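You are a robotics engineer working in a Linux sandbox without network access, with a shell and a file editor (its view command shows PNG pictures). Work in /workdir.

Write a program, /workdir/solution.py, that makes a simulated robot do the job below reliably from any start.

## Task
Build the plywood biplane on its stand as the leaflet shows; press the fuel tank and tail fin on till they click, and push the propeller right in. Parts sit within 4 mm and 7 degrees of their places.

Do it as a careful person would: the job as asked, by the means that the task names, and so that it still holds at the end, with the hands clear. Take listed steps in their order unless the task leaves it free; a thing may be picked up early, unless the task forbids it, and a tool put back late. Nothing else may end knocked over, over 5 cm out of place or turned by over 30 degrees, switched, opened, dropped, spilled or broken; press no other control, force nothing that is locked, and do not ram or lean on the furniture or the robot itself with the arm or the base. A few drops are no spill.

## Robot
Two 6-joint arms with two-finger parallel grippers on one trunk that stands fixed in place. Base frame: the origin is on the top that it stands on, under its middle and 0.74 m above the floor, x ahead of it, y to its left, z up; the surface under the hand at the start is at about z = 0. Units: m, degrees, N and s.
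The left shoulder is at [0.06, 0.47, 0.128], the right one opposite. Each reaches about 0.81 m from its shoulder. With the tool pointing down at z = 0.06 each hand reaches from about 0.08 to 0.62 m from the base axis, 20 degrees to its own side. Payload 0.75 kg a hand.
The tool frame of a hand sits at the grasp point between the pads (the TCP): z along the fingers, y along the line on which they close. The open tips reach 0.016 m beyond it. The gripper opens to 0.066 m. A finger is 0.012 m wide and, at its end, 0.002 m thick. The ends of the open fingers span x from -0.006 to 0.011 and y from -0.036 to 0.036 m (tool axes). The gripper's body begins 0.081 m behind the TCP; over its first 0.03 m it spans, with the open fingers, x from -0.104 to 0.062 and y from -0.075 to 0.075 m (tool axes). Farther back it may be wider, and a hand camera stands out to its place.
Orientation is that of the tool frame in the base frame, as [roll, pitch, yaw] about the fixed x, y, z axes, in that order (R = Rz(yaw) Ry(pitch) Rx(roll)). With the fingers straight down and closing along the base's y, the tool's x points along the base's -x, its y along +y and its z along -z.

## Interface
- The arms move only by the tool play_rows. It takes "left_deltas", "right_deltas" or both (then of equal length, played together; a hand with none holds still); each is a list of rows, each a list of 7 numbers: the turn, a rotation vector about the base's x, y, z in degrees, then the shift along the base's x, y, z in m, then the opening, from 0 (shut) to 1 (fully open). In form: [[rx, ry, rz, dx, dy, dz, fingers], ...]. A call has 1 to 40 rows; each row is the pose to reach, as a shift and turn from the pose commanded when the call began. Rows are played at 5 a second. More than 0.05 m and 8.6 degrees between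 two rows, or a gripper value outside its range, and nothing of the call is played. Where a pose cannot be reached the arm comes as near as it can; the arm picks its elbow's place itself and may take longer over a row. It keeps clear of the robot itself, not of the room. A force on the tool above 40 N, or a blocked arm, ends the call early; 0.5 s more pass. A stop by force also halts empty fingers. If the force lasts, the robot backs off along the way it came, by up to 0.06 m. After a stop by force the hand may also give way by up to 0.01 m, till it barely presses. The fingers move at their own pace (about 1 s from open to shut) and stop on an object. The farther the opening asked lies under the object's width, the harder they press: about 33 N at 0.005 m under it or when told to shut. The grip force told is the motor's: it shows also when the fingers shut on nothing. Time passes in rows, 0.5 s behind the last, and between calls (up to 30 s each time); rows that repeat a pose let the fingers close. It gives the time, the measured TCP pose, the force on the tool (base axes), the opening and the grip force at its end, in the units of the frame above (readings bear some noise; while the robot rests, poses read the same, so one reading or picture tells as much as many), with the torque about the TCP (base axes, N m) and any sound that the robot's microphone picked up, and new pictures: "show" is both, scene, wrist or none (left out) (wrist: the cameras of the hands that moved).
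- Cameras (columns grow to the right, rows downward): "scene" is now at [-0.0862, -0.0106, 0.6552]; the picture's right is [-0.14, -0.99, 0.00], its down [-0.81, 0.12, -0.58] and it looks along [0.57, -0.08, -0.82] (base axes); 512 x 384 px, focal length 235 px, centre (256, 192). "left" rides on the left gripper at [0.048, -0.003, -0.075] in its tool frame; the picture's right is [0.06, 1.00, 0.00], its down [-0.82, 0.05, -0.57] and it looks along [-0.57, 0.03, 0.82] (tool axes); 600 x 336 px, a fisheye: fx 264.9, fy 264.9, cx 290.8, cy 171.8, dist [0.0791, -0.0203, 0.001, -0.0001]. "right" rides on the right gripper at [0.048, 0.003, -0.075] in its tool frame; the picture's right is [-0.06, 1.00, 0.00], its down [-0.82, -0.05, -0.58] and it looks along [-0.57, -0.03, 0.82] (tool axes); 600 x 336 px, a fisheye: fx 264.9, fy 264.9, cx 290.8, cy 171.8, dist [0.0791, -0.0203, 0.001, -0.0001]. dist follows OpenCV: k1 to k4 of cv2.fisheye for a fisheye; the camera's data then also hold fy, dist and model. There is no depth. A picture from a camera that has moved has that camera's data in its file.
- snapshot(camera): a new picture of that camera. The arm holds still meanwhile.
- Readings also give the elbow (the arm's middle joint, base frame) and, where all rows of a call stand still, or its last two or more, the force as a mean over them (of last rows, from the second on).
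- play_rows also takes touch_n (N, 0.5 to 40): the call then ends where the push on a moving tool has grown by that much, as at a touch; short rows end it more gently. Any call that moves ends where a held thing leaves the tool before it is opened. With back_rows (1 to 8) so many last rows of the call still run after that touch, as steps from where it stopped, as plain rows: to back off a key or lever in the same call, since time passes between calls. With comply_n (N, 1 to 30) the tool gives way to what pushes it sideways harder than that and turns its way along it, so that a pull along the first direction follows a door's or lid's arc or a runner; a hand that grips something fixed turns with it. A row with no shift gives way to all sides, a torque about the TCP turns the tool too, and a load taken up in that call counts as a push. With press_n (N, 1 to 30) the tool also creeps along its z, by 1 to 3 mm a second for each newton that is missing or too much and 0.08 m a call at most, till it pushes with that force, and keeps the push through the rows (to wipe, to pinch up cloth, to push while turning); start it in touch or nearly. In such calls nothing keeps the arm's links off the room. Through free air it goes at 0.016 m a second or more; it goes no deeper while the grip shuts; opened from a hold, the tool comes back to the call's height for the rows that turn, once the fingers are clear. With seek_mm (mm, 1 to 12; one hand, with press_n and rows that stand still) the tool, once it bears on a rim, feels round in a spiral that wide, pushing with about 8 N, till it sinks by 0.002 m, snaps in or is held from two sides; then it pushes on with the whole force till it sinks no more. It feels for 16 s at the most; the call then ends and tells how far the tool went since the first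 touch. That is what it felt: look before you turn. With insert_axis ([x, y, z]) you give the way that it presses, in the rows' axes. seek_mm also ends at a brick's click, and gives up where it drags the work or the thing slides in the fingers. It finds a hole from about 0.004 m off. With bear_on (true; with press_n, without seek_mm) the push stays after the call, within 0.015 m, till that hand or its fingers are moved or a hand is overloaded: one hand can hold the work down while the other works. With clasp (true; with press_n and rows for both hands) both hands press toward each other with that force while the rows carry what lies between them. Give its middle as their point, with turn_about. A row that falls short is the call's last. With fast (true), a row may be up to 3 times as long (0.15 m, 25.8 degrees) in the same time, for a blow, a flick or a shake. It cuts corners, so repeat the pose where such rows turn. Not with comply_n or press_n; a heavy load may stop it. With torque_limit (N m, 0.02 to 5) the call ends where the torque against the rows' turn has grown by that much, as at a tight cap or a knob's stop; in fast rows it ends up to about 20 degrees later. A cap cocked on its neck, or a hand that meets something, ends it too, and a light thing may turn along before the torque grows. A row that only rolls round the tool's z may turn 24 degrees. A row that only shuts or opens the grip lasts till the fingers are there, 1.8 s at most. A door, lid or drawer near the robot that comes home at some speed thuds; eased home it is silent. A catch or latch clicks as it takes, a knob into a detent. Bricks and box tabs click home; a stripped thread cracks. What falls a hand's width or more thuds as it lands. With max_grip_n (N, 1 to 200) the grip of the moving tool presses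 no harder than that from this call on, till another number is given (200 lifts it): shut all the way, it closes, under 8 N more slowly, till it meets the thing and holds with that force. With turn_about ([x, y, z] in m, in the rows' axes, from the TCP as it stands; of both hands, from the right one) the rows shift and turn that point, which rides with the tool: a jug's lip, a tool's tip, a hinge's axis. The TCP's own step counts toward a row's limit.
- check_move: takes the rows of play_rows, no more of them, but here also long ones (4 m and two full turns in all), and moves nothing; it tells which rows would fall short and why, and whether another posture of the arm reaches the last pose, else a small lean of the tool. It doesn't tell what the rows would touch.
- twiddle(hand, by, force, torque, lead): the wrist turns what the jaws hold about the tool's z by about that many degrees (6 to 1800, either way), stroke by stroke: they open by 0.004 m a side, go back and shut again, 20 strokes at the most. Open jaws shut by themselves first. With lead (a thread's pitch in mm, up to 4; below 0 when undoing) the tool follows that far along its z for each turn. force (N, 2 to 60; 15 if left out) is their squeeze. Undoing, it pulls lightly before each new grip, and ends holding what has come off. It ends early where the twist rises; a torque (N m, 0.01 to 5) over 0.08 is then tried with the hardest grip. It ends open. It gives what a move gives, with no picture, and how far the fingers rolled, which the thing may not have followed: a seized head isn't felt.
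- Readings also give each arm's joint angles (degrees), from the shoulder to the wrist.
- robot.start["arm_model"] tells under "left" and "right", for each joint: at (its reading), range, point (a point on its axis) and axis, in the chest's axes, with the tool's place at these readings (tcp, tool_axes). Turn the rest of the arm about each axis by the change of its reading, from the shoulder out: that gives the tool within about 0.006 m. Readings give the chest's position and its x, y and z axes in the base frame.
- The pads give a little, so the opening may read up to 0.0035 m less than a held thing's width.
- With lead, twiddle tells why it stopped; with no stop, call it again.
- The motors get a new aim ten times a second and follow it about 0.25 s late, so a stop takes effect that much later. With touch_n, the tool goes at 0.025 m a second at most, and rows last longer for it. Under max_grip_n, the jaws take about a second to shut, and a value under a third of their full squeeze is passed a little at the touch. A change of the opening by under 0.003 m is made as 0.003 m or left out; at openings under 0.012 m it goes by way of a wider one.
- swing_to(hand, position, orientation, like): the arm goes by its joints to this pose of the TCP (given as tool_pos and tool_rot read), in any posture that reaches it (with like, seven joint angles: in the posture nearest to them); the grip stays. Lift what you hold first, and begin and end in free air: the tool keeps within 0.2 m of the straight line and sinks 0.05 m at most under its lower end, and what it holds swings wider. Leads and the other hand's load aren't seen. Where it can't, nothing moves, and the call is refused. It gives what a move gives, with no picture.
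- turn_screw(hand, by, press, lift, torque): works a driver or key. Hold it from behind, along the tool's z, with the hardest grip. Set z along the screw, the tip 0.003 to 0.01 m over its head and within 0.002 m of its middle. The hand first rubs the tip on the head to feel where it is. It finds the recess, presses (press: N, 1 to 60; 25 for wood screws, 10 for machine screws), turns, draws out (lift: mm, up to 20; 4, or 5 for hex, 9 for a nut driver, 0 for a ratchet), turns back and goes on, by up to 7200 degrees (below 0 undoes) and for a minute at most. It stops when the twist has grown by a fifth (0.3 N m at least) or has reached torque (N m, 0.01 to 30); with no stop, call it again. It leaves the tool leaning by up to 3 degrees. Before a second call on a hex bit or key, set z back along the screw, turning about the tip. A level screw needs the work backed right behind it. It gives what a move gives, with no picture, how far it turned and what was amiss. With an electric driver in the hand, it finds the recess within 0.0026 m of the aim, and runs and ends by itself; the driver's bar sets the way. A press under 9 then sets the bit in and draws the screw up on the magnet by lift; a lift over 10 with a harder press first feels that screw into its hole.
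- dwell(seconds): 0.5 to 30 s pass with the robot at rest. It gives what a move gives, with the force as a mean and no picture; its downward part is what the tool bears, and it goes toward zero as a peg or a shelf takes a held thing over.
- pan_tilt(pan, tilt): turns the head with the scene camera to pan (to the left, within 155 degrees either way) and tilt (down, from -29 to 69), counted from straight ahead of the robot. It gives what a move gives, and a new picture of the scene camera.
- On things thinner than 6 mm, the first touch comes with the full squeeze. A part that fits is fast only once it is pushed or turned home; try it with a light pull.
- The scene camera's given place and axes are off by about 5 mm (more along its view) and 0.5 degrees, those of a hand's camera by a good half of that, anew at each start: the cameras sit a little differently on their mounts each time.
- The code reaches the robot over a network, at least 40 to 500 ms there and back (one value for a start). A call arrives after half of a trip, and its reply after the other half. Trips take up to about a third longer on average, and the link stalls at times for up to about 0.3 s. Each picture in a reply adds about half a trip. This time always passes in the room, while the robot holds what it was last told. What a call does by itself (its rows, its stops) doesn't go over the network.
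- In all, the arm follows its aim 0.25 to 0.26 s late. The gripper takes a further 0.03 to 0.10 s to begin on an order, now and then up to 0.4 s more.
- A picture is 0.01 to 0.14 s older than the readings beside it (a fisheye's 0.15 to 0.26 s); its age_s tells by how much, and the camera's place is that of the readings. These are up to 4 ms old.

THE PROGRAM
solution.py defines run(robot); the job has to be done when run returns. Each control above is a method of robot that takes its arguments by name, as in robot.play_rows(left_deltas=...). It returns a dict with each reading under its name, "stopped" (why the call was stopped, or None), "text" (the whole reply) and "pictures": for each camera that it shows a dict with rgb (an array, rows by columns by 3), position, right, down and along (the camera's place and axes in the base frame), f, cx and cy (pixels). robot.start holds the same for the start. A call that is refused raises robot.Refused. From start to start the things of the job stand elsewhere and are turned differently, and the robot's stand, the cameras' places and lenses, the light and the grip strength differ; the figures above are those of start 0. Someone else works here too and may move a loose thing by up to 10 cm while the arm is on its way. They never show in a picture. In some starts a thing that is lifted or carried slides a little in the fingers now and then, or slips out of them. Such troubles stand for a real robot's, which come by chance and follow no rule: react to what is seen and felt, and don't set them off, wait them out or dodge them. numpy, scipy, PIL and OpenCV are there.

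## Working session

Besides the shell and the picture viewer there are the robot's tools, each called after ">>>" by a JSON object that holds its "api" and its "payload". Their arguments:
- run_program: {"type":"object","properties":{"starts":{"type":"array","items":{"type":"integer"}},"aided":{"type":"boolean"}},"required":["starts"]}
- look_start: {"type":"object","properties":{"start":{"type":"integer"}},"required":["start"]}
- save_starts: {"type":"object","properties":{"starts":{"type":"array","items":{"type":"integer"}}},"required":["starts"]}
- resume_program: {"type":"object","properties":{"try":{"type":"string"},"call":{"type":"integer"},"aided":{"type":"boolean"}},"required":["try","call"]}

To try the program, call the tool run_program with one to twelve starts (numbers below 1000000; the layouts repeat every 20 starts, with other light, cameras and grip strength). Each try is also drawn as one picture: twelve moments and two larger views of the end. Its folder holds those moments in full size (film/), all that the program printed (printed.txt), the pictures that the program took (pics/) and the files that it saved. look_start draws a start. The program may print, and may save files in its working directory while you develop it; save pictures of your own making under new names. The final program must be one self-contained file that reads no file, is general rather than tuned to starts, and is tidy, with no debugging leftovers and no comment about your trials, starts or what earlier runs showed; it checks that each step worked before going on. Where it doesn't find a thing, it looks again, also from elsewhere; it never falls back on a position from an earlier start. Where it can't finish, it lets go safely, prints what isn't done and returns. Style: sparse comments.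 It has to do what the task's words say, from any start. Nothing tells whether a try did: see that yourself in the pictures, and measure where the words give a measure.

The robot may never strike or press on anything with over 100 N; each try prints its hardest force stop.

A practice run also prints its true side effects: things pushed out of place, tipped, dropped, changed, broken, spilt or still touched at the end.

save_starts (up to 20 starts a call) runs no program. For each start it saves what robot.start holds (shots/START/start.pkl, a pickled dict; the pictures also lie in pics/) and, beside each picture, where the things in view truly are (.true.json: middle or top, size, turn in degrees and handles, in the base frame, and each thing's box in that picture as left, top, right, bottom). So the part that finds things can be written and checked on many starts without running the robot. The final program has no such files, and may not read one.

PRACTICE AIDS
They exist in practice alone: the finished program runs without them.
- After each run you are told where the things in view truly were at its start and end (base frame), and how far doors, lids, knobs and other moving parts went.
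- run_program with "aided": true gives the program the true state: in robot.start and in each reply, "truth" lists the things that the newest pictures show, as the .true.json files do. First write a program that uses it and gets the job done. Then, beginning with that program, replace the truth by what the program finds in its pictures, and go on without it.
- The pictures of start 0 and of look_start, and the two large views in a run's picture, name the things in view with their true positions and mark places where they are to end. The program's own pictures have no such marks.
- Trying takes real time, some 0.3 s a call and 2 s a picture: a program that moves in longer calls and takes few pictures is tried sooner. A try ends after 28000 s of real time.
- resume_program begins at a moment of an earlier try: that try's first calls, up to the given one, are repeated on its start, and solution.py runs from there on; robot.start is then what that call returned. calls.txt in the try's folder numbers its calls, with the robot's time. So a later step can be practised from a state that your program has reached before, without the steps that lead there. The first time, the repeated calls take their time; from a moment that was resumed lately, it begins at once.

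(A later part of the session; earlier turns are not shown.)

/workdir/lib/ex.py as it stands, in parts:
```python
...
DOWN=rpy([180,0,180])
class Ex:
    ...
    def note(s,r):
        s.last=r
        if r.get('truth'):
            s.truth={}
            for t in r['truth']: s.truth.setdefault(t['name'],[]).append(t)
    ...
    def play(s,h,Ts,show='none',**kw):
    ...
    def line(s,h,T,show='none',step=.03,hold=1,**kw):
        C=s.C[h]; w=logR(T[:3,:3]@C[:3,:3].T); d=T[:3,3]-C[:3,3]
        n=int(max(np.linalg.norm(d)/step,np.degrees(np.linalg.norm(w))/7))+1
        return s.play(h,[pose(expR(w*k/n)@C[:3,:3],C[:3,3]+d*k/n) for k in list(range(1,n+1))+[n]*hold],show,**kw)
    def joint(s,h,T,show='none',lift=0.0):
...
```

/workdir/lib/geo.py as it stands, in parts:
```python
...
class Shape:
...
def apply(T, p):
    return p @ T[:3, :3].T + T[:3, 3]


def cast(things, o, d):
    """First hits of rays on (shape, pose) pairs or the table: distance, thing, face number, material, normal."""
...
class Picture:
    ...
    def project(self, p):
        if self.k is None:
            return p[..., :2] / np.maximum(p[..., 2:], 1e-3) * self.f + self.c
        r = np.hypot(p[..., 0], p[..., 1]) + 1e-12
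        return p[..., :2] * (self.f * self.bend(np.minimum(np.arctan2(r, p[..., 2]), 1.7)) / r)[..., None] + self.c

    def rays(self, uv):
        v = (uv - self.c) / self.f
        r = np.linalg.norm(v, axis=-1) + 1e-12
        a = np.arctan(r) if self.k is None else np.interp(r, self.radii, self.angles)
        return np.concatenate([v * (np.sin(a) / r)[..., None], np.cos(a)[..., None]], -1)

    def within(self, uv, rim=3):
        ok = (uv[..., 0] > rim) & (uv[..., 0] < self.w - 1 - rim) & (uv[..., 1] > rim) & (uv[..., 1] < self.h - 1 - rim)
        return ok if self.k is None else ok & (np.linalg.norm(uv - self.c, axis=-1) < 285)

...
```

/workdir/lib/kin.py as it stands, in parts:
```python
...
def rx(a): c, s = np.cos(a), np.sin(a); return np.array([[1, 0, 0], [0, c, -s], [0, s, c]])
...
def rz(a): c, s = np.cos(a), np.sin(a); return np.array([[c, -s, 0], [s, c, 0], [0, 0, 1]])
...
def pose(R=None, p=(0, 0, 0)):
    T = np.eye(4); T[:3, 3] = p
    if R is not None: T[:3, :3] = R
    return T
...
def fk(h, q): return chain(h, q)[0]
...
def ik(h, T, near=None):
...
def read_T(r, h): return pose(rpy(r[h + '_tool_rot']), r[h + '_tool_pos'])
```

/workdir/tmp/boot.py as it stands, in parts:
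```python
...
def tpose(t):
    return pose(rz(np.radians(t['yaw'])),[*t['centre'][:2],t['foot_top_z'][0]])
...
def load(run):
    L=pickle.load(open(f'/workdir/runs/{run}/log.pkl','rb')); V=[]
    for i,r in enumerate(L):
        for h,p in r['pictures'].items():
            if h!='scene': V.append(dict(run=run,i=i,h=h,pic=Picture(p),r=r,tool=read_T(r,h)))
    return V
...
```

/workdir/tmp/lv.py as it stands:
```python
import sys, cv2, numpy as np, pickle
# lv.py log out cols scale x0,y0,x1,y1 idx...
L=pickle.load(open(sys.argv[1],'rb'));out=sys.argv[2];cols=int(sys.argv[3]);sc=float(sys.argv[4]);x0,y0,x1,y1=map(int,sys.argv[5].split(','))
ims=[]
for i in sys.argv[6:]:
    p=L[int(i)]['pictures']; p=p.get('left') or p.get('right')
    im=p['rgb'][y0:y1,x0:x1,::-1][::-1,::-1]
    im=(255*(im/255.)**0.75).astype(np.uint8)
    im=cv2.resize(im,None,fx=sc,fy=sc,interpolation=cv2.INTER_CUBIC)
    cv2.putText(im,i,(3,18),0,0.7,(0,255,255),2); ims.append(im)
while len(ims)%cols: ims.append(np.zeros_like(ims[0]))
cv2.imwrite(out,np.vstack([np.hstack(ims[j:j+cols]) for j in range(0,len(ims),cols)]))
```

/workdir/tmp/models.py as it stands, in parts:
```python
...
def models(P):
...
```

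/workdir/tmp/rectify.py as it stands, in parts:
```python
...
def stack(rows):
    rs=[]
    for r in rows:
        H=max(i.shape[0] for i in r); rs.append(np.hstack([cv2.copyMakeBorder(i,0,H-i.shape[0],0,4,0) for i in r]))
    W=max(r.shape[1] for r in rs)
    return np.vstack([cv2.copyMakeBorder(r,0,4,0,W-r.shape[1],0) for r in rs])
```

View /workdir/tmp/o.png

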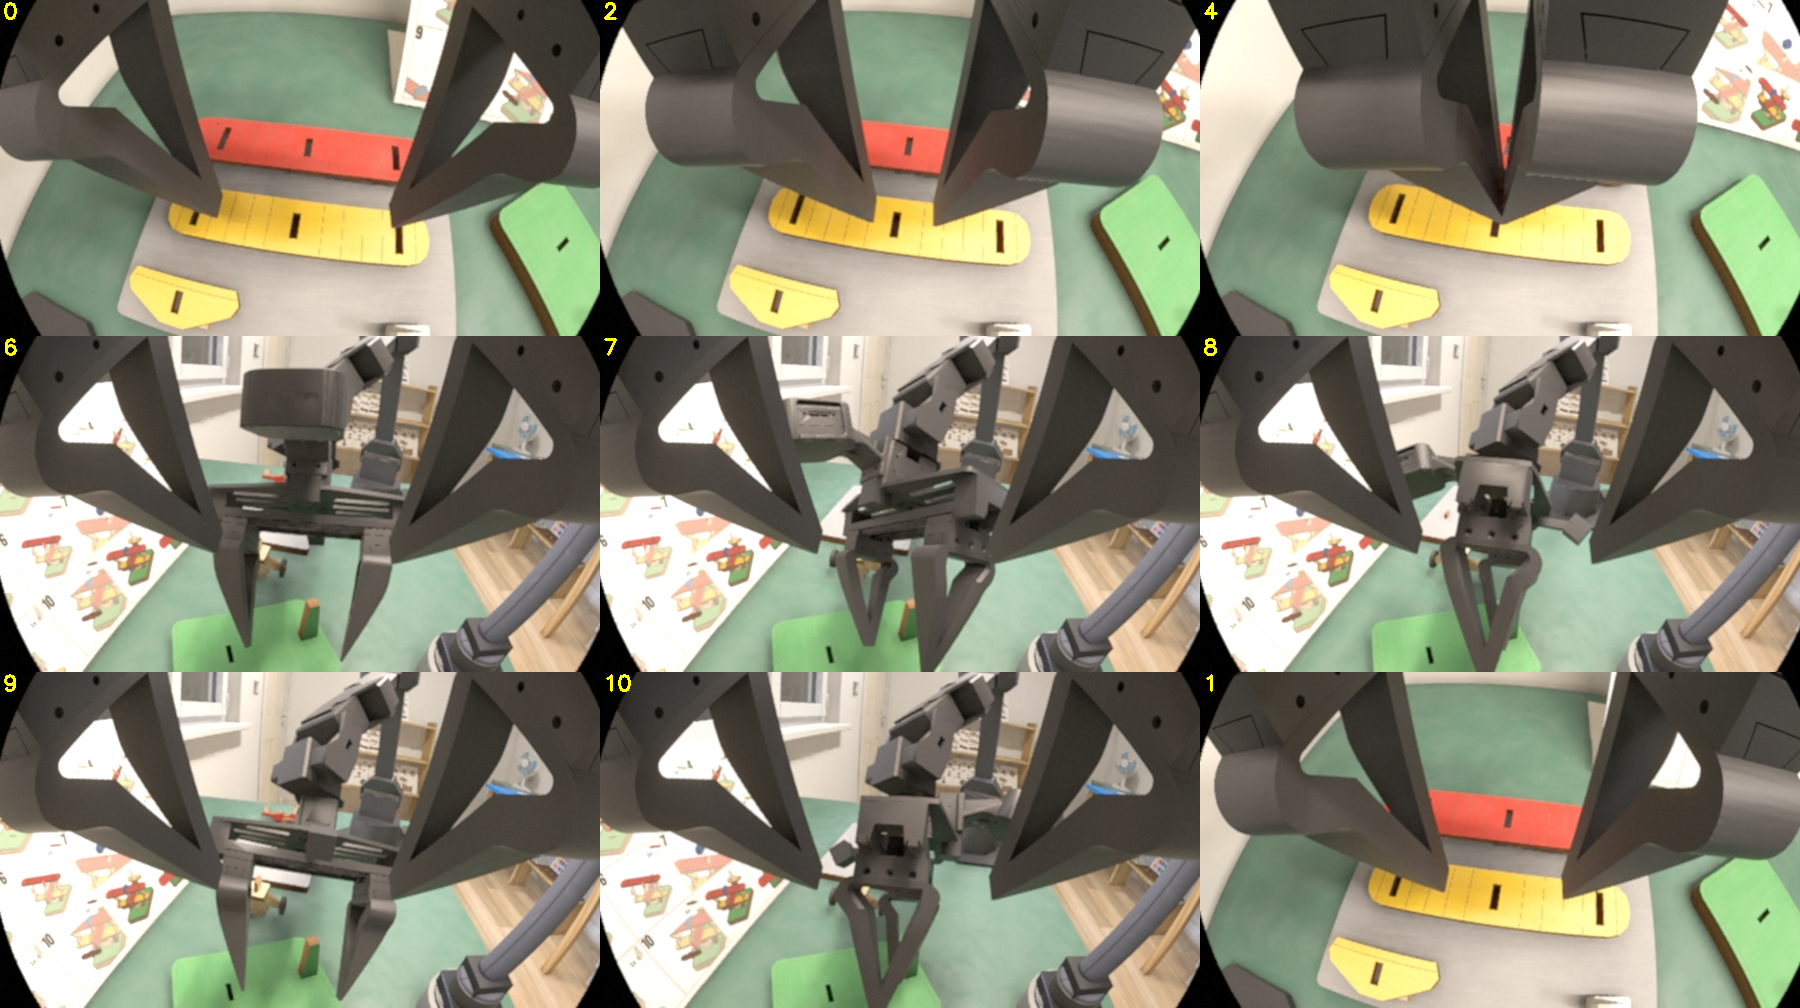

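```bash
cd /workdir; cat > solution.py <<'E'
import sys, pickle; sys.path.insert(0,'/workdir/lib')
from ex import *
def run(robot):
    e=Ex(robot); S=np.array(e.truth['biplane stand'][0]['centre'])
    e.joint('left',pose(DOWN,[.25,.35,.22]))
    out=[]; rng=np.random.default_rng(0); h='right'
    band=np.radians([.3,.6,.5,.15,.15,.35]); mean=np.radians([0,-.8,-.55,0,0,0])
    T0=pose(rx(np.radians(15))@rz(np.pi/2)@DOWN,[S[0],S[1]-.03,.16]); q0=ik(h,T0)
    e.joint(h,T0); r=robot.swing_to(hand=h,position=list(T0[:3,3]),orientation=list(Rot.from_matrix(T0[:3,:3]).as_euler('xyz',degrees=True))); e.note(r); e.C[h]=T0
    for amp,per,n in((0,1,10),(1.5,1,20),(2.5,1,20),(1.5,2,32),(2.,2,20),(2.5,2,36)):
        res=[]
        for k in range(5):
            e.line(h,fk(h,q0+mean+np.radians(rng.choice([-1.7,1.7],6))))
            Ts=[fk(h,q0+mean)]*3+[fk(h,q0+mean+amp*band*(1-i/n)*(-1)**(i//per)) for i in range(n)]+[fk(h,q0+mean)]
            r=e.play(h,Ts); q=ik(h,read_T(r,h),q0); res.append(np.r_[np.degrees(q-q0),(read_T(r,h)-T0)[:3,3]*1e3])
        print(amp,per,n,np.mean(res,0).round(2),'sd',np.std(res,0).round(2))
    for j in range(6):
        row=[]
        for d in list(np.arange(0,1.21,.1))+list(np.arange(1.1,-1.21,-.1))+[0]:
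            c=q0+mean; c[j]+=np.radians(d); r=e.play(h,[fk(h,c)]); row.append(np.degrees(ik(h,read_T(r,h),q0)-q0)[j])
        print(j,' '.join('%d'%round(100*x) for x in row))
    print(r['text'])
E
```

```text
(no output)
```

>>> {"api": "run_program", "payload": {"starts": [0], "aided": true}}

```text
start 0: the program ran to its end; ended at 397 s after 291 calls; force stops 0; side effects: none; picture: runs/008_start0/film.png
truly, at the start (base frame, m): biplane stand middle [0.252, -0.013, 0.041], turned 118.0 degrees; undercarriage middle [0.281, -0.161, 0.036], turned 176.0 degrees; lower wing middle [0.276, 0.263, 0.028], turned -91.0 degrees; fuselage middle [0.289, -0.547, 0.035], turned -94.0 degrees; wing strut middle [0.246, -0.377, 0.036], turned -93.0 degrees; wing strut middle [0.244, -0.415, 0.036], turned -93.0 degrees; upper wing middle [0.349, 0.262, 0.028], turned -91.0 degrees; tailplane middle [0.206, 0.336, 0.028], turned -91.0 degrees; propeller middle [0.258, -0.452, 0.043], turned -3.0 degrees; fuel tank middle [0.135, 0.202, 0.007], turned 89.0 degrees; tail fin middle [0.203, 0.177, 0.038], turned -1.0 degrees; wing parts board middle [0.281, 0.263, 0.013], turned -91.0 degrees; biplane leaflet middle [0.534, -0.045, 0.133], turned -93.0 degrees; fuselage parts board middle [0.293, -0.363, 0.025], turned -93.0 degrees
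truly, at the end (base frame, m): biplane stand middle [0.252, -0.013, 0.041], turned 118.0 degrees; undercarriage middle [0.281, -0.161, 0.036], turned 176.0 degrees; lower wing middle [0.276, 0.263, 0.028], turned -91.0 degrees; fuselage middle [0.289, -0.547, 0.035], turned -94.0 degrees; wing strut middle [0.246, -0.377, 0.036], turned -93.0 degrees; wing strut middle [0.244, -0.415, 0.036], turned -93.0 degrees; upper wing middle [0.349, 0.262, 0.028], turned -91.0 degrees; tailplane middle [0.206, 0.336, 0.028], turned -91.0 degrees; propeller middle [0.258, -0.452, 0.043], turned -3.0 degrees; fuel tank middle [0.135, 0.202, 0.007], turned 89.0 degrees; tail fin middle [0.203, 0.177, 0.038], turned -1.0 degrees; wing parts board middle [0.281, 0.263, 0.013], turned -91.0 degrees; biplane leaflet middle [0.534, -0.045, 0.133], turned -93.0 degrees; fuselage parts board middle [0.293, -0.363, 0.025], turned -93.0 degrees
0 1 10 [ 0.24  0.6  -0.01 -0.18  0.24  0.25 -1.52  0.1  -5.12] sd [0.22 0.39 0.3  0.18 0.21 0.29 1.91 1.66 4.69]
1.5 1 20 [-0.01  0.21  0.   -0.04 -0.01 -0.09  0.2   0.04 -1.76] sd [0.06 0.22 0.16 0.13 0.13 0.13 0.51 0.96 1.59]
2.5 1 20 [ 0.01  0.11  0.2  -0.12  0.02  0.06 -0.14 -0.9  -2.1 ] sd [0.13 0.14 0.11 0.06 0.17 0.07 1.12 0.8  0.98]
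1.5 2 32 [-0.03  0.22 -0.05 -0.09  0.17  0.07  0.32 -0.42 -1.68] sd [0.06 0.04 0.05 0.15 0.21 0.05 0.48 0.57 0.35]
2.0 2 20 [ 0.02  0.21 -0.01 -0.09  0.07  0.07  0.1  -0.16 -1.74] sd [0.09 0.11 0.07 0.06 0.1  0.06 0.7  0.55 0.85]
2.5 2 36 [-0.09  0.16  0.09 -0.07  0.2  -0.03  0.42 -1.26 -1.98] sd [0.1  0.07 0.11 0.12 0.05 0.11 0.82 0.48 1.12]
0 1 0 2 10 17 17 31 51 53 53 66 70 83 85 86 90 89 89 89 78 62 49 31 18 18 3 2 5 -3 -8 -20 -38 -50 -62 -76 -80 -80 -15
1 8 6 2 5 5 4 10 34 34 35 37 47 74 73 76 79 81 80 80 79 74 76 76 73 68 62 60 62 61 58 20 20 17 -9 -11 -15 -18 -23
2 1 16 37 28 46 53 64 65 67 61 95 91 137 143 143 132 128 118 124 116 96 85 63 66 62 64 49 16 0 -13 -22 -50 -77 -77 -90 -82 -108 -82
3 -33 -38 -44 -33 -38 38 20 43 43 41 42 78 81 92 92 83 77 77 77 11 11 12 12 12 12 -45 -56 -62 -61 -61 -51 -51 -104 -104 -101 -100 -100 -22
4 28 31 36 39 35 24 56 49 88 107 98 91 91 88 88 88 88 72 72 75 75 14 14 14 11 14 14 15 -29 -35 -32 -43 -27 -24 -102 -103 -103 -45
5 -14 -16 -5 -3 2 14 13 14 18 31 31 31 69 81 84 84 84 81 54 52 48 46 46 19 19 19 -24 -24 -25 -24 -66 -66 -77 -78 -78 -87 -92 -63
t: 396.6
left_tool_pos: [0.2492, 0.351, 0.226]
left_tool_rot: [-179.5, 0.1, -179.9]
left_contact_force: [-0.4, -0.7, -0.8]
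left_torque: [-0.01, -0.01, 0.0]
left_width: 0.066
left_finger_force: 0.1
left_joint angles: [31.9, -25.9, 0.0, 115.5, 0.4, 90.1, 31.9]
left_elbow: [-0.006, 0.5107, 0.4239]
right_tool_pos: [0.253, -0.0427, 0.1606]
right_tool_rot: [-179.8, 15.0, -89.4]
right_contact_force: [0.1, -0.2, 0.5]
right_torque: [-0.08, 0.12, 0.11]
right_width: 0.066
right_finger_force: 0.1
right_joint angles: [62.8, 13.3, 0.0, 86.9, 7.4, 66.6, -29.9]
right_elbow: [0.1182, -0.357, 0.406]
right joints allow a turn about the tool's z of: [200.0, -140.0]
chest position: [-0.0002, 0.0002, 0.128]
chest axes: [[1.0, 0.0, 0.0], [0.0, 1.0, 0.0], [0.0, 0.0, 1.0]]
head pan, tilt: [-8.1, 54.7]
```

```bash
cd /workdir/tmp; cat > fv.py <<'E'
from boot import *
L=pickle.load(open('/workdir/runs/007_start0/log.pkl','rb'))
ims=[]
for i,(x0,y0) in((0,(330,90)),(2,(200,90)),(0,(30,90)),(3,(200,90))):
    p=L[i]['pictures']['left']; print(L[i]['left_width'])
    im=(255*(p['rgb'][y0:y0+130,x0:x0+200,::-1]/255.)**.55).astype(np.uint8); im=cv2.resize(im,None,fx=4,fy=4,interpolation=cv2.INTER_CUBIC)
    for x in range(x0+(-x0)%20,x0+200,20): cv2.putText(im,str(x),((x-x0)*4-10,12),0,.4,(255,0,0),1); im[14:24,(x-x0)*4+2]=(255,0,0)
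    for y in range(y0+(-y0)%20,y0+130,20): cv2.putText(im,str(y),(0,(y-y0)*4+6),0,.4,(255,0,0),1); im[(y-y0)*4+2,26:36]=(255,0,0)
    ims.append(im)
cv2.imwrite('o.png',np.vstack([np.hstack(ims[:2]),np.hstack(ims[2:])]))
E
python fv.py; python lv.py ../runs/007_start0/log.pkl o2.png 3 3 200,0,400,230 6 8 10
```

```text
0.066
0.0219
0.066
0.006
```

View /workdir/tmp/o.png

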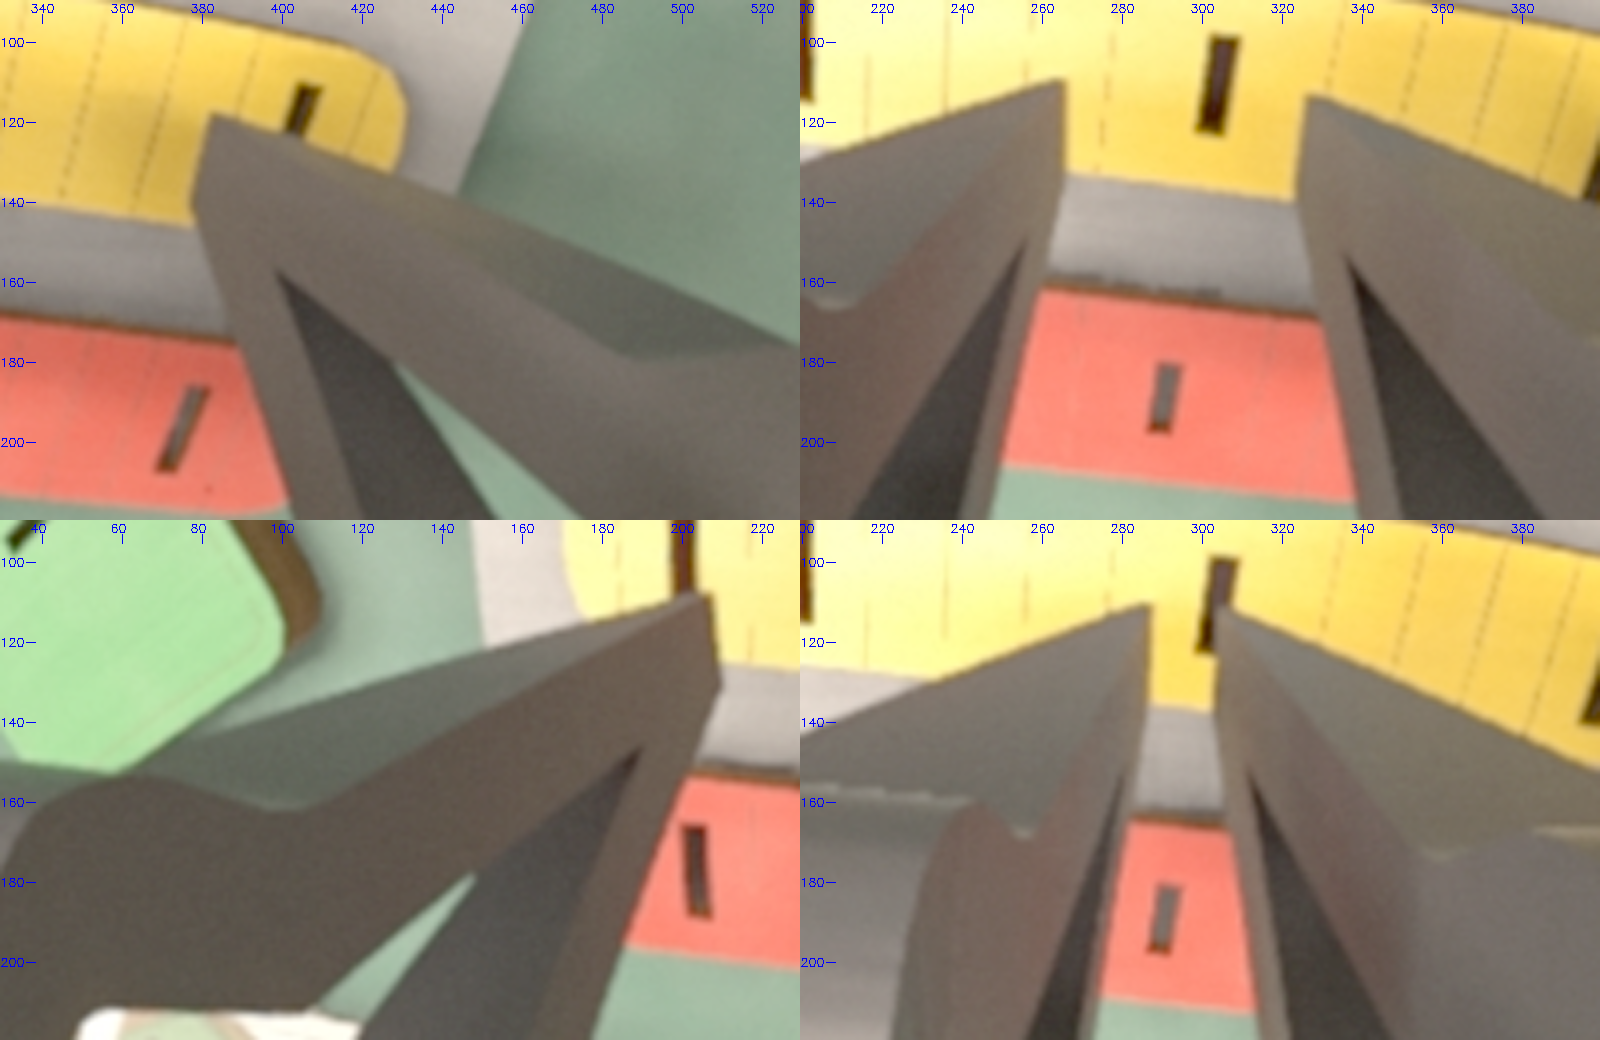

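View /workdir/tmp/o2.png

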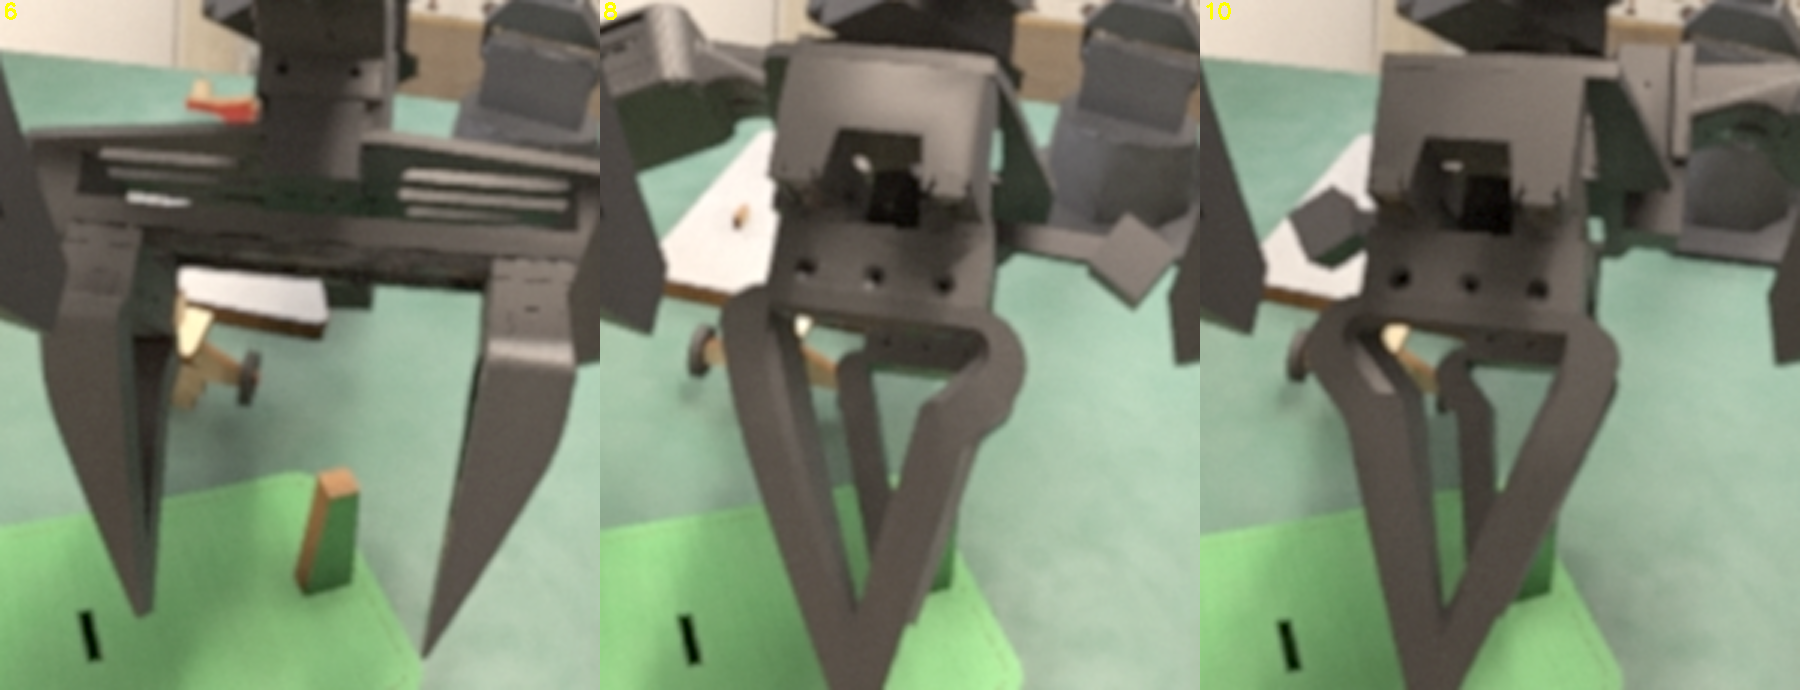

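```bash
cd /workdir/tmp; cat > ft.py <<'E'
from boot import *
from scipy.optimize import least_squares
L=pickle.load(open('/workdir/runs/007_start0/log.pkl','rb'))
pic=Picture(L[0]['pictures']['left']); M=inv(read_T(L[0],'left'))@pic.T; print(M)
O={'A':[(33,382.5,117.5),(-33,206.5,108),(-10.95,265.5,109.5),(10.95,326,112.5),(-3,287,110),(3,303.5,111)],
'B':[(33,377.5,141),(-33,209.5,131),(-10.95,265.7,132.5),(10.95,323.3,136),(-3,286.8,133.5),(3,303,134)],
'C':[(33,398.5,157),(-33,189.5,145.5),(-10.95,256,149.5),(10.95,336,153)],
'D':[(33,487,179),(-33,104,162),(-10.95,213,167),(-3,255,169),(3,358,174)]}
def f(x):
    r=[]
    for k,o in enumerate(O.values()):
        for y,u,v in o:
            p=np.array([x[3*k],y+np.sign(y)*x[3*k+1]+x[12],x[3*k+2]])/1e3
            r+=list(pic.project(apply(inv(pose(rz(x[13]))@M),p))-(u,v))
    return np.array(r)
s=least_squares(f,np.zeros(14)); print(s.x[:12].reshape(4,3),s.x[12:],np.abs(s.fun).max())
import ba; V,OBJ,K=pickle.load(open('ba1.pkl','rb'))
for k in K: print(k,M[:3,:3]@K[k][12:15]*1e3,np.degrees(K[k][15:]),np.degrees(K[k][:12]))
# silhouettes as planes
for name,pts in dict(innerB=[(0,[(377.5,141),(402,215)]),(2,[(323.3,136),(338.5,215)])],outer=[(0,[(384,117.5),(528,176)]),(2,[(328,112.5),(398,140)])]).items():
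    N=[];d=[]
    for i,pp in pts:
        r=pic.rays(np.array(pp,float))@M[:3,:3].T; n=np.cross(*r); n/=np.linalg.norm(n); N.append(n); d.append(n@(M[:3,3]*1e3-[0,L[i]['left_width']*500+s.x[12],0]))
    N=np.array(N)
    for z in(16,0,-20,-40): print(name,z,np.linalg.solve(N[:,:2],np.array(d)-N[:,2]*z))
E
python ft.py
```

```text
[[ 0.06 -0.82 -0.57  0.05]
 [ 1.    0.05  0.03 -0.  ]
 [ 0.   -0.58  0.82 -0.07]
 [ 0.    0.    0.    1.  ]]
[[ 11.05   0.18  16.38]
 [  1.58   0.12  15.86]
 [  4.7    1.96  -1.78]
 [ 21.54   5.94 -37.06]] [1.79 0.  ] 2.305061838054371
('005_start0', 'left') [-2.94 -1.1  -0.56] [ 0.27 -0.19 -0.14] [ 0.79  0.1  -0.14 -1.12  0.8  -1.92  0.   -0.05  0.    0.25 -0.28  0.  ]
('005_start0', 'right') [-5.56  0.95  4.89] [-0.12  0.07  0.09] [-0.46  0.13  0.09  0.53  0.72  4.54  0.   -0.01 -0.06 -0.33 -0.08  0.  ]
('005_start7', 'left') [ 1.17 -0.66 -2.26] [-0.04 -0.09 -0.09] [-0.08 -0.32 -0.05 -1.06 -0.29 -3.11 -0.    0.02 -0.03  0.43 -0.11 -0.  ]
('005_start7', 'right') [ 1.24  0.02 -0.45] [0.13 0.56 0.36] [-0.62 -0.02  0.16  0.98  0.5  -2.84 -0.    0.   -0.05 -0.01  0.06 -0.  ]
innerB 16 [0.77 0.36]
innerB 0 [-4.73  1.91]
innerB -20 [-11.6    3.84]
innerB -40 [-18.47   5.77]
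outer 16 [10.83  2.46]
outer 0 [13.39 12.39]
outer -20 [16.59 24.81]
outer -40 [19.79 37.22]
```

```bash
cd /workdir/tmp; export OMP_NUM_THREADS=1; cat > col.py <<'E'
from ba import *
V,OBJ,K=pickle.load(open('ba1.pkl','rb'))
M={k:Shape(v) for k,v in models(P0).items()}
def stats(pic,cam,things,mask,er):
    g=np.stack(np.meshgrid(np.arange(0,pic.w,2),np.arange(0,pic.h,2)),-1); d=pic.rays(g.reshape(-1,2))@cam[:3,:3].T
    t,who,face,mat,n=cast(things,cam[:3,3],d); X=cam[:3,3]+d*t[:,None]
    cls=(mat*2+(n[:,2]>.7)); cls[(t>.9)|((who<0)&((abs(X[:,0]-.27)>.15)|(abs(X[:,1])>.3)))]=99; cls=cls.reshape(g.shape[:2]).astype(np.uint8)
    ok=(cv2.erode(cls,np.ones((er,er)))==cv2.dilate(cls,np.ones((er,er))))&pic.within(g)&(cls!=99)
    if mask is not None: ok&=~mask[::2,::2]
    return {c:np.median(pic.smooth[::2,::2][ok&(cls==c)],0) for c in np.unique(cls[ok]) if (ok&(cls==c)).sum()>4}
def show(rows):
    for c in sorted(set().union(*rows)):
        a=np.array([r[c] for r in rows if c in r]); l=np.log(a+8); f=np.c_[l[:,0]-l[:,1],l[:,2]-l[:,1],l.mean(1)]
        print('%-7s%s %3d'%(MATS[c//2],'ST'[c%2],len(a)),np.median(a,0).round(),np.median(f,0),'sd',f.std(0))
rows=[stats(v['pic'],v['cam'],[(M[o['name']],o['T']) for o in OBJ if o['run']==v['run'] and v['i'] in o['when']],v['mask'],3) for v in V]
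show(rows); rows=[]
for st in range(20):
    S=pickle.load(open(f'/workdir/shots/{st}/start.pkl','rb')); pic=Picture(S['pictures']['scene'])
    tr=json.load(open(f'/workdir/shots/{st}/pics/000_scene.true.json'))['things']
    things=[(M[t['name']],tpose(t)) for t in tr if t['name'] in M]
    r=stats(pic,pic.T,things,None,3); rows.append(r); print(st,r[1].round(),r[7].round(),r[9].round(),end=' | ')
print(); show(rows)
print('rel poses')
for b,names in(('wing parts board',('upper wing','lower wing','tailplane')),('fuselage parts board',('wing strut','propeller','fuselage','undercarriage'))):
  for n in names:
    A=[]
    for st in range(20):
        tr=json.load(open(f'/workdir/shots/{st}/pics/000_scene.true.json'))['things']; B=tpose([t for t in tr if t['name']==b][0])
        for t in tr:
            if t['name']==n and t['foot_top_z'][0]>.002: D=inv(B)@tpose(t); A.append([*D[:3,3]*1e3,np.degrees(np.arctan2(D[1,0],D[0,0]))])
    A=np.array(A); print(n,len(A),A.mean(0),A.std(0)) if n!='wing strut' else print(n,A[:4])
E
python col.py
```

```text
mat    T  77 [145. 176. 144.] [-0.19 -0.21  5.09] sd [0.02 0.02 0.19]
edge   S  85 [80. 51. 26.] [ 0.38 -0.59  4.03] sd [0.06 0.04 0.24]
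edge   T  55 [164. 108.  68.] [ 0.39 -0.46  4.73] sd [0.03 0.07 0.23]
ply    S  68 [150. 125.  86.] [ 0.18 -0.35  4.84] sd [0.03 0.03 0.29]
ply    T  30 [255. 254. 237.] [ 0.   -0.07  5.55] sd [0.07 0.13 0.16]
grey   T  82 [209. 194. 177.] [ 0.07 -0.08  5.3 ] sd [0.02 0.03 0.16]
green  S  22 [52. 95. 46.] [-0.54 -0.65  4.23] sd [0.18 0.14 0.16]
green  T  58 [164. 240. 143.] [-0.36 -0.49  5.23] sd [0.05 0.07 0.18]
yellow T  24 [255. 254. 138.] [ 0.   -0.58  5.37] sd [0.11 0.3  0.2 ]
red    S  46 [146.  44.  32.] [ 1.11 -0.26  4.22] sd [0.06 0.04 0.32]
red    T  33 [253.  93.  74.] [ 0.93 -0.22  4.86] sd [0.15 0.03 0.18]
white  S  14 [183. 161. 135.] [ 0.07 -0.14  5.11] sd [0.04 0.06 0.24]
white  T  11 [255. 254. 245.] [ 0.   -0.04  5.56] sd [0.03 0.04 0.14]
blue   S  12 [28. 46. 73.] [-0.47  0.36  3.97] sd [0.09 0.06 0.27]
blue   T   6 [101. 157. 221.] [-0.4   0.33  5.07] sd [0.05 0.03 0.19]
tyre   S  38 [40. 35. 27.] [ 0.13 -0.17  3.74] sd [0.05 0.03 0.25]
tyre   T  25 [108.  96.  86.] [ 0.12 -0.1   4.64] sd [0.01 0.02 0.27]
brass  S   1 [84. 49. 21.] [ 0.48 -0.67  3.98] sd [0. 0. 0.]
brass  T  20 [170. 120.  52.] [ 0.34 -0.78  4.73] sd [0.07 0.27 0.3 ]
0 [ 97. 124. 103.] [173. 170. 166.] [110. 176. 102.] | 1 [ 80. 102.  89.] [144. 140. 138.] [ 78. 130.  78.] | 2 [113. 135. 114.] [179. 168. 157.] [109. 166.  99.] | 3 [126. 159. 131.] [210. 196. 187.] [140. 214. 126.] | 4 [115. 146. 129.] [208. 200. 199.] [136. 209. 145.] | 5 [100. 129. 116.] [134. 131. 131.] [102. 165. 108.] | 6 [105. 138. 123.] [169. 169. 172.] [103. 172. 110.] | 7 [121. 142. 108.] [160. 143. 124.] [132. 189. 104.] | 8 [120. 158. 148.] [222. 229. 236.] [133. 209. 150.] | 9 [ 97. 119. 106.] [117. 111. 108.] [120. 173. 121.] | 10 [118. 141. 125.] [151. 144. 137.] [133. 188. 129.] | 11 [ 84. 110.  94.] [154.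 149. 144.] [ 94. 155.  93.] | 12 [ 98. 120. 102.] [135. 127. 117.] [104. 156.  99.] | 13 [142. 166. 149.] [233. 225. 223.] [148. 207. 144.] | 14 [146. 172. 147.] [177. 165. 155.] [133. 198. 118.] | 15 [ 91. 113.  96.] [127. 119. 113.] [ 94. 141.  88.] | 16 [ 84. 102.  86.] [133. 119. 116.] [ 81. 129.  74.] | 17 [121. 155. 149.] [137. 138. 141.] [122. 197. 140.] | 18 [116. 134. 110.] [206. 190. 176.] [109. 164.  94.] | 19 [ 84. 104.  88.] [181. 168. 162.] [ 87. 134.  80.] | 
mat    T  20 [109. 135. 112.] [-0.2  -0.15  4.85] sd [0.04 0.05 0.16]
edge   T   4 [184. 129.  84.] [ 0.33 -0.36  4.9 ] sd [0.03 0.05 0.16]
ply    S   1 [174. 146. 111.] [ 0.17 -0.26  5.01] sd [0. 0. 0.]
ply    T   1 [218. 195. 156.] [ 0.11 -0.21  5.28] sd [0. 0. 0.]
grey   T  20 [165. 157. 150.] [ 0.04 -0.03  5.11] sd [0.03 0.04 0.19]
green  T  20 [110. 173. 106.] [-0.41 -0.46  4.89] sd [0.05 0.07 0.17]
yellow T  20 [212. 159.  48.] [ 0.27 -1.15  4.84] sd [0.04 0.14 0.16]
red    S  10 [102.  29.  22.] [ 1.11 -0.23  3.9 ] sd [0.1  0.06 0.11]
red    T  20 [159.  53.  42.] [ 1.07 -0.21  4.39] sd [0.06 0.05 0.14]
rel poses
upper wing 20 [-0.03 68.04 25.    0.  ] [0.42 0.28 0.   0.  ]
lower wing 20 [-0.12 -4.92 25.    0.  ] [0.39 0.25 0.   0.  ]
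tailplane 20 [-72.11 -75.97  25.     0.  ] [0.73 0.59 0.   0.  ]
wing strut [[ 16.44 -46.2    4.     0.  ]
 [ 54.49 -46.21   4.     0.  ]
 [ 16.6  -45.36   4.     0.  ]
 [ 54.92 -45.03   4.     0.  ]]
propeller 20 [ 90.49 -29.91  33.    90.  ] [0.4  0.58 0.   0.  ]
fuselage 10 [-15.39  52.08  16.   -90.  ] [0.62 0.39 0.   0.  ]
undercarriage 12 [-65.96 -47.89   4.     0.  ] [0.45 0.42 0.   0.  ]
```

```bash
cd /workdir/tmp; python -c "
import json
for t in json.load(open('/workdir/shots/0/pics/000_scene.true.json'))['things']: print({k:v for k,v in t.items() if k not in('box',)})"; python lv.py ../runs/005_start0/log.pkl o.png 3 3 200,10,400,160 16 17 19 20 22 23
```

```text
{'name': 'biplane stand', 'centre': [0.252, -0.013, 0.041], 'size': [0.124, 0.184, 0.082], 'yaw': 118.0, 'tilt': 0, 'foot_top_z': [0.0, 0.082]}
{'name': 'undercarriage', 'centre': [0.281, -0.161, 0.036], 'size': [0.092, 0.036, 0.071], 'yaw': 176.0, 'tilt': 0, 'foot_top_z': [0.0, 0.071]}
{'name': 'lower wing', 'centre': [0.276, 0.263, 0.028], 'size': [0.204, 0.042, 0.006], 'yaw': -91.0, 'tilt': 0, 'foot_top_z': [0.025, 0.031]}
{'name': 'fuselage', 'centre': [0.289, -0.547, 0.035], 'size': [0.019, 0.167, 0.07], 'yaw': -94.0, 'tilt': 0, 'foot_top_z': [0.0, 0.07]}
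{'name': 'wing strut', 'centre': [0.246, -0.377, 0.036], 'size': [0.006, 0.036, 0.064], 'yaw': -93.0, 'tilt': 0, 'foot_top_z': [0.004, 0.068]}
{'name': 'wing strut', 'centre': [0.244, -0.415, 0.036], 'size': [0.006, 0.036, 0.064], 'yaw': -93.0, 'tilt': 0, 'foot_top_z': [0.004, 0.068]}
{'name': 'upper wing', 'centre': [0.349, 0.262, 0.028], 'size': [0.24, 0.048, 0.006], 'yaw': -91.0, 'tilt': 0, 'foot_top_z': [0.025, 0.031]}
{'name': 'tailplane', 'centre': [0.206, 0.336, 0.028], 'size': [0.088, 0.034, 0.006], 'yaw': -91.0, 'tilt': 0, 'foot_top_z': [0.025, 0.031]}
{'name': 'propeller', 'centre': [0.258, -0.452, 0.043], 'size': [0.084, 0.035, 0.02], 'yaw': -3.0, 'tilt': 0, 'foot_top_z': [0.033, 0.053]}
{'name': 'fuel tank', 'centre': [0.135, 0.202, 0.007], 'size': [0.02, 0.036, 0.013], 'yaw': 89.0, 'tilt': 0, 'foot_top_z': [0.0, 0.013]}
{'name': 'tail fin', 'centre': [0.203, 0.177, 0.038], 'size': [0.016, 0.031, 0.043], 'yaw': -1.0, 'tilt': 0, 'foot_top_z': [0.016, 0.059]}
{'name': 'wing parts board', 'centre': [0.281, 0.263, 0.013], 'size': [0.26, 0.2, 0.025], 'yaw': -91.0, 'tilt': 0, 'foot_top_z': [0.0, 0.025]}
{'name': 'biplane leaflet', 'centre': [0.534, -0.045, 0.133], 'size': [0.42, 0.193, 0.265], 'yaw': -93.0, 'tilt': 0, 'foot_top_z': [0.0, 0.265]}
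{'name': 'fuselage parts board', 'centre': [0.293, -0.363, 0.025], 'size': [0.25, 0.19, 0.05], 'yaw': -93.0, 'tilt': 0, 'foot_top_z': [0.0, 0.05]}
```

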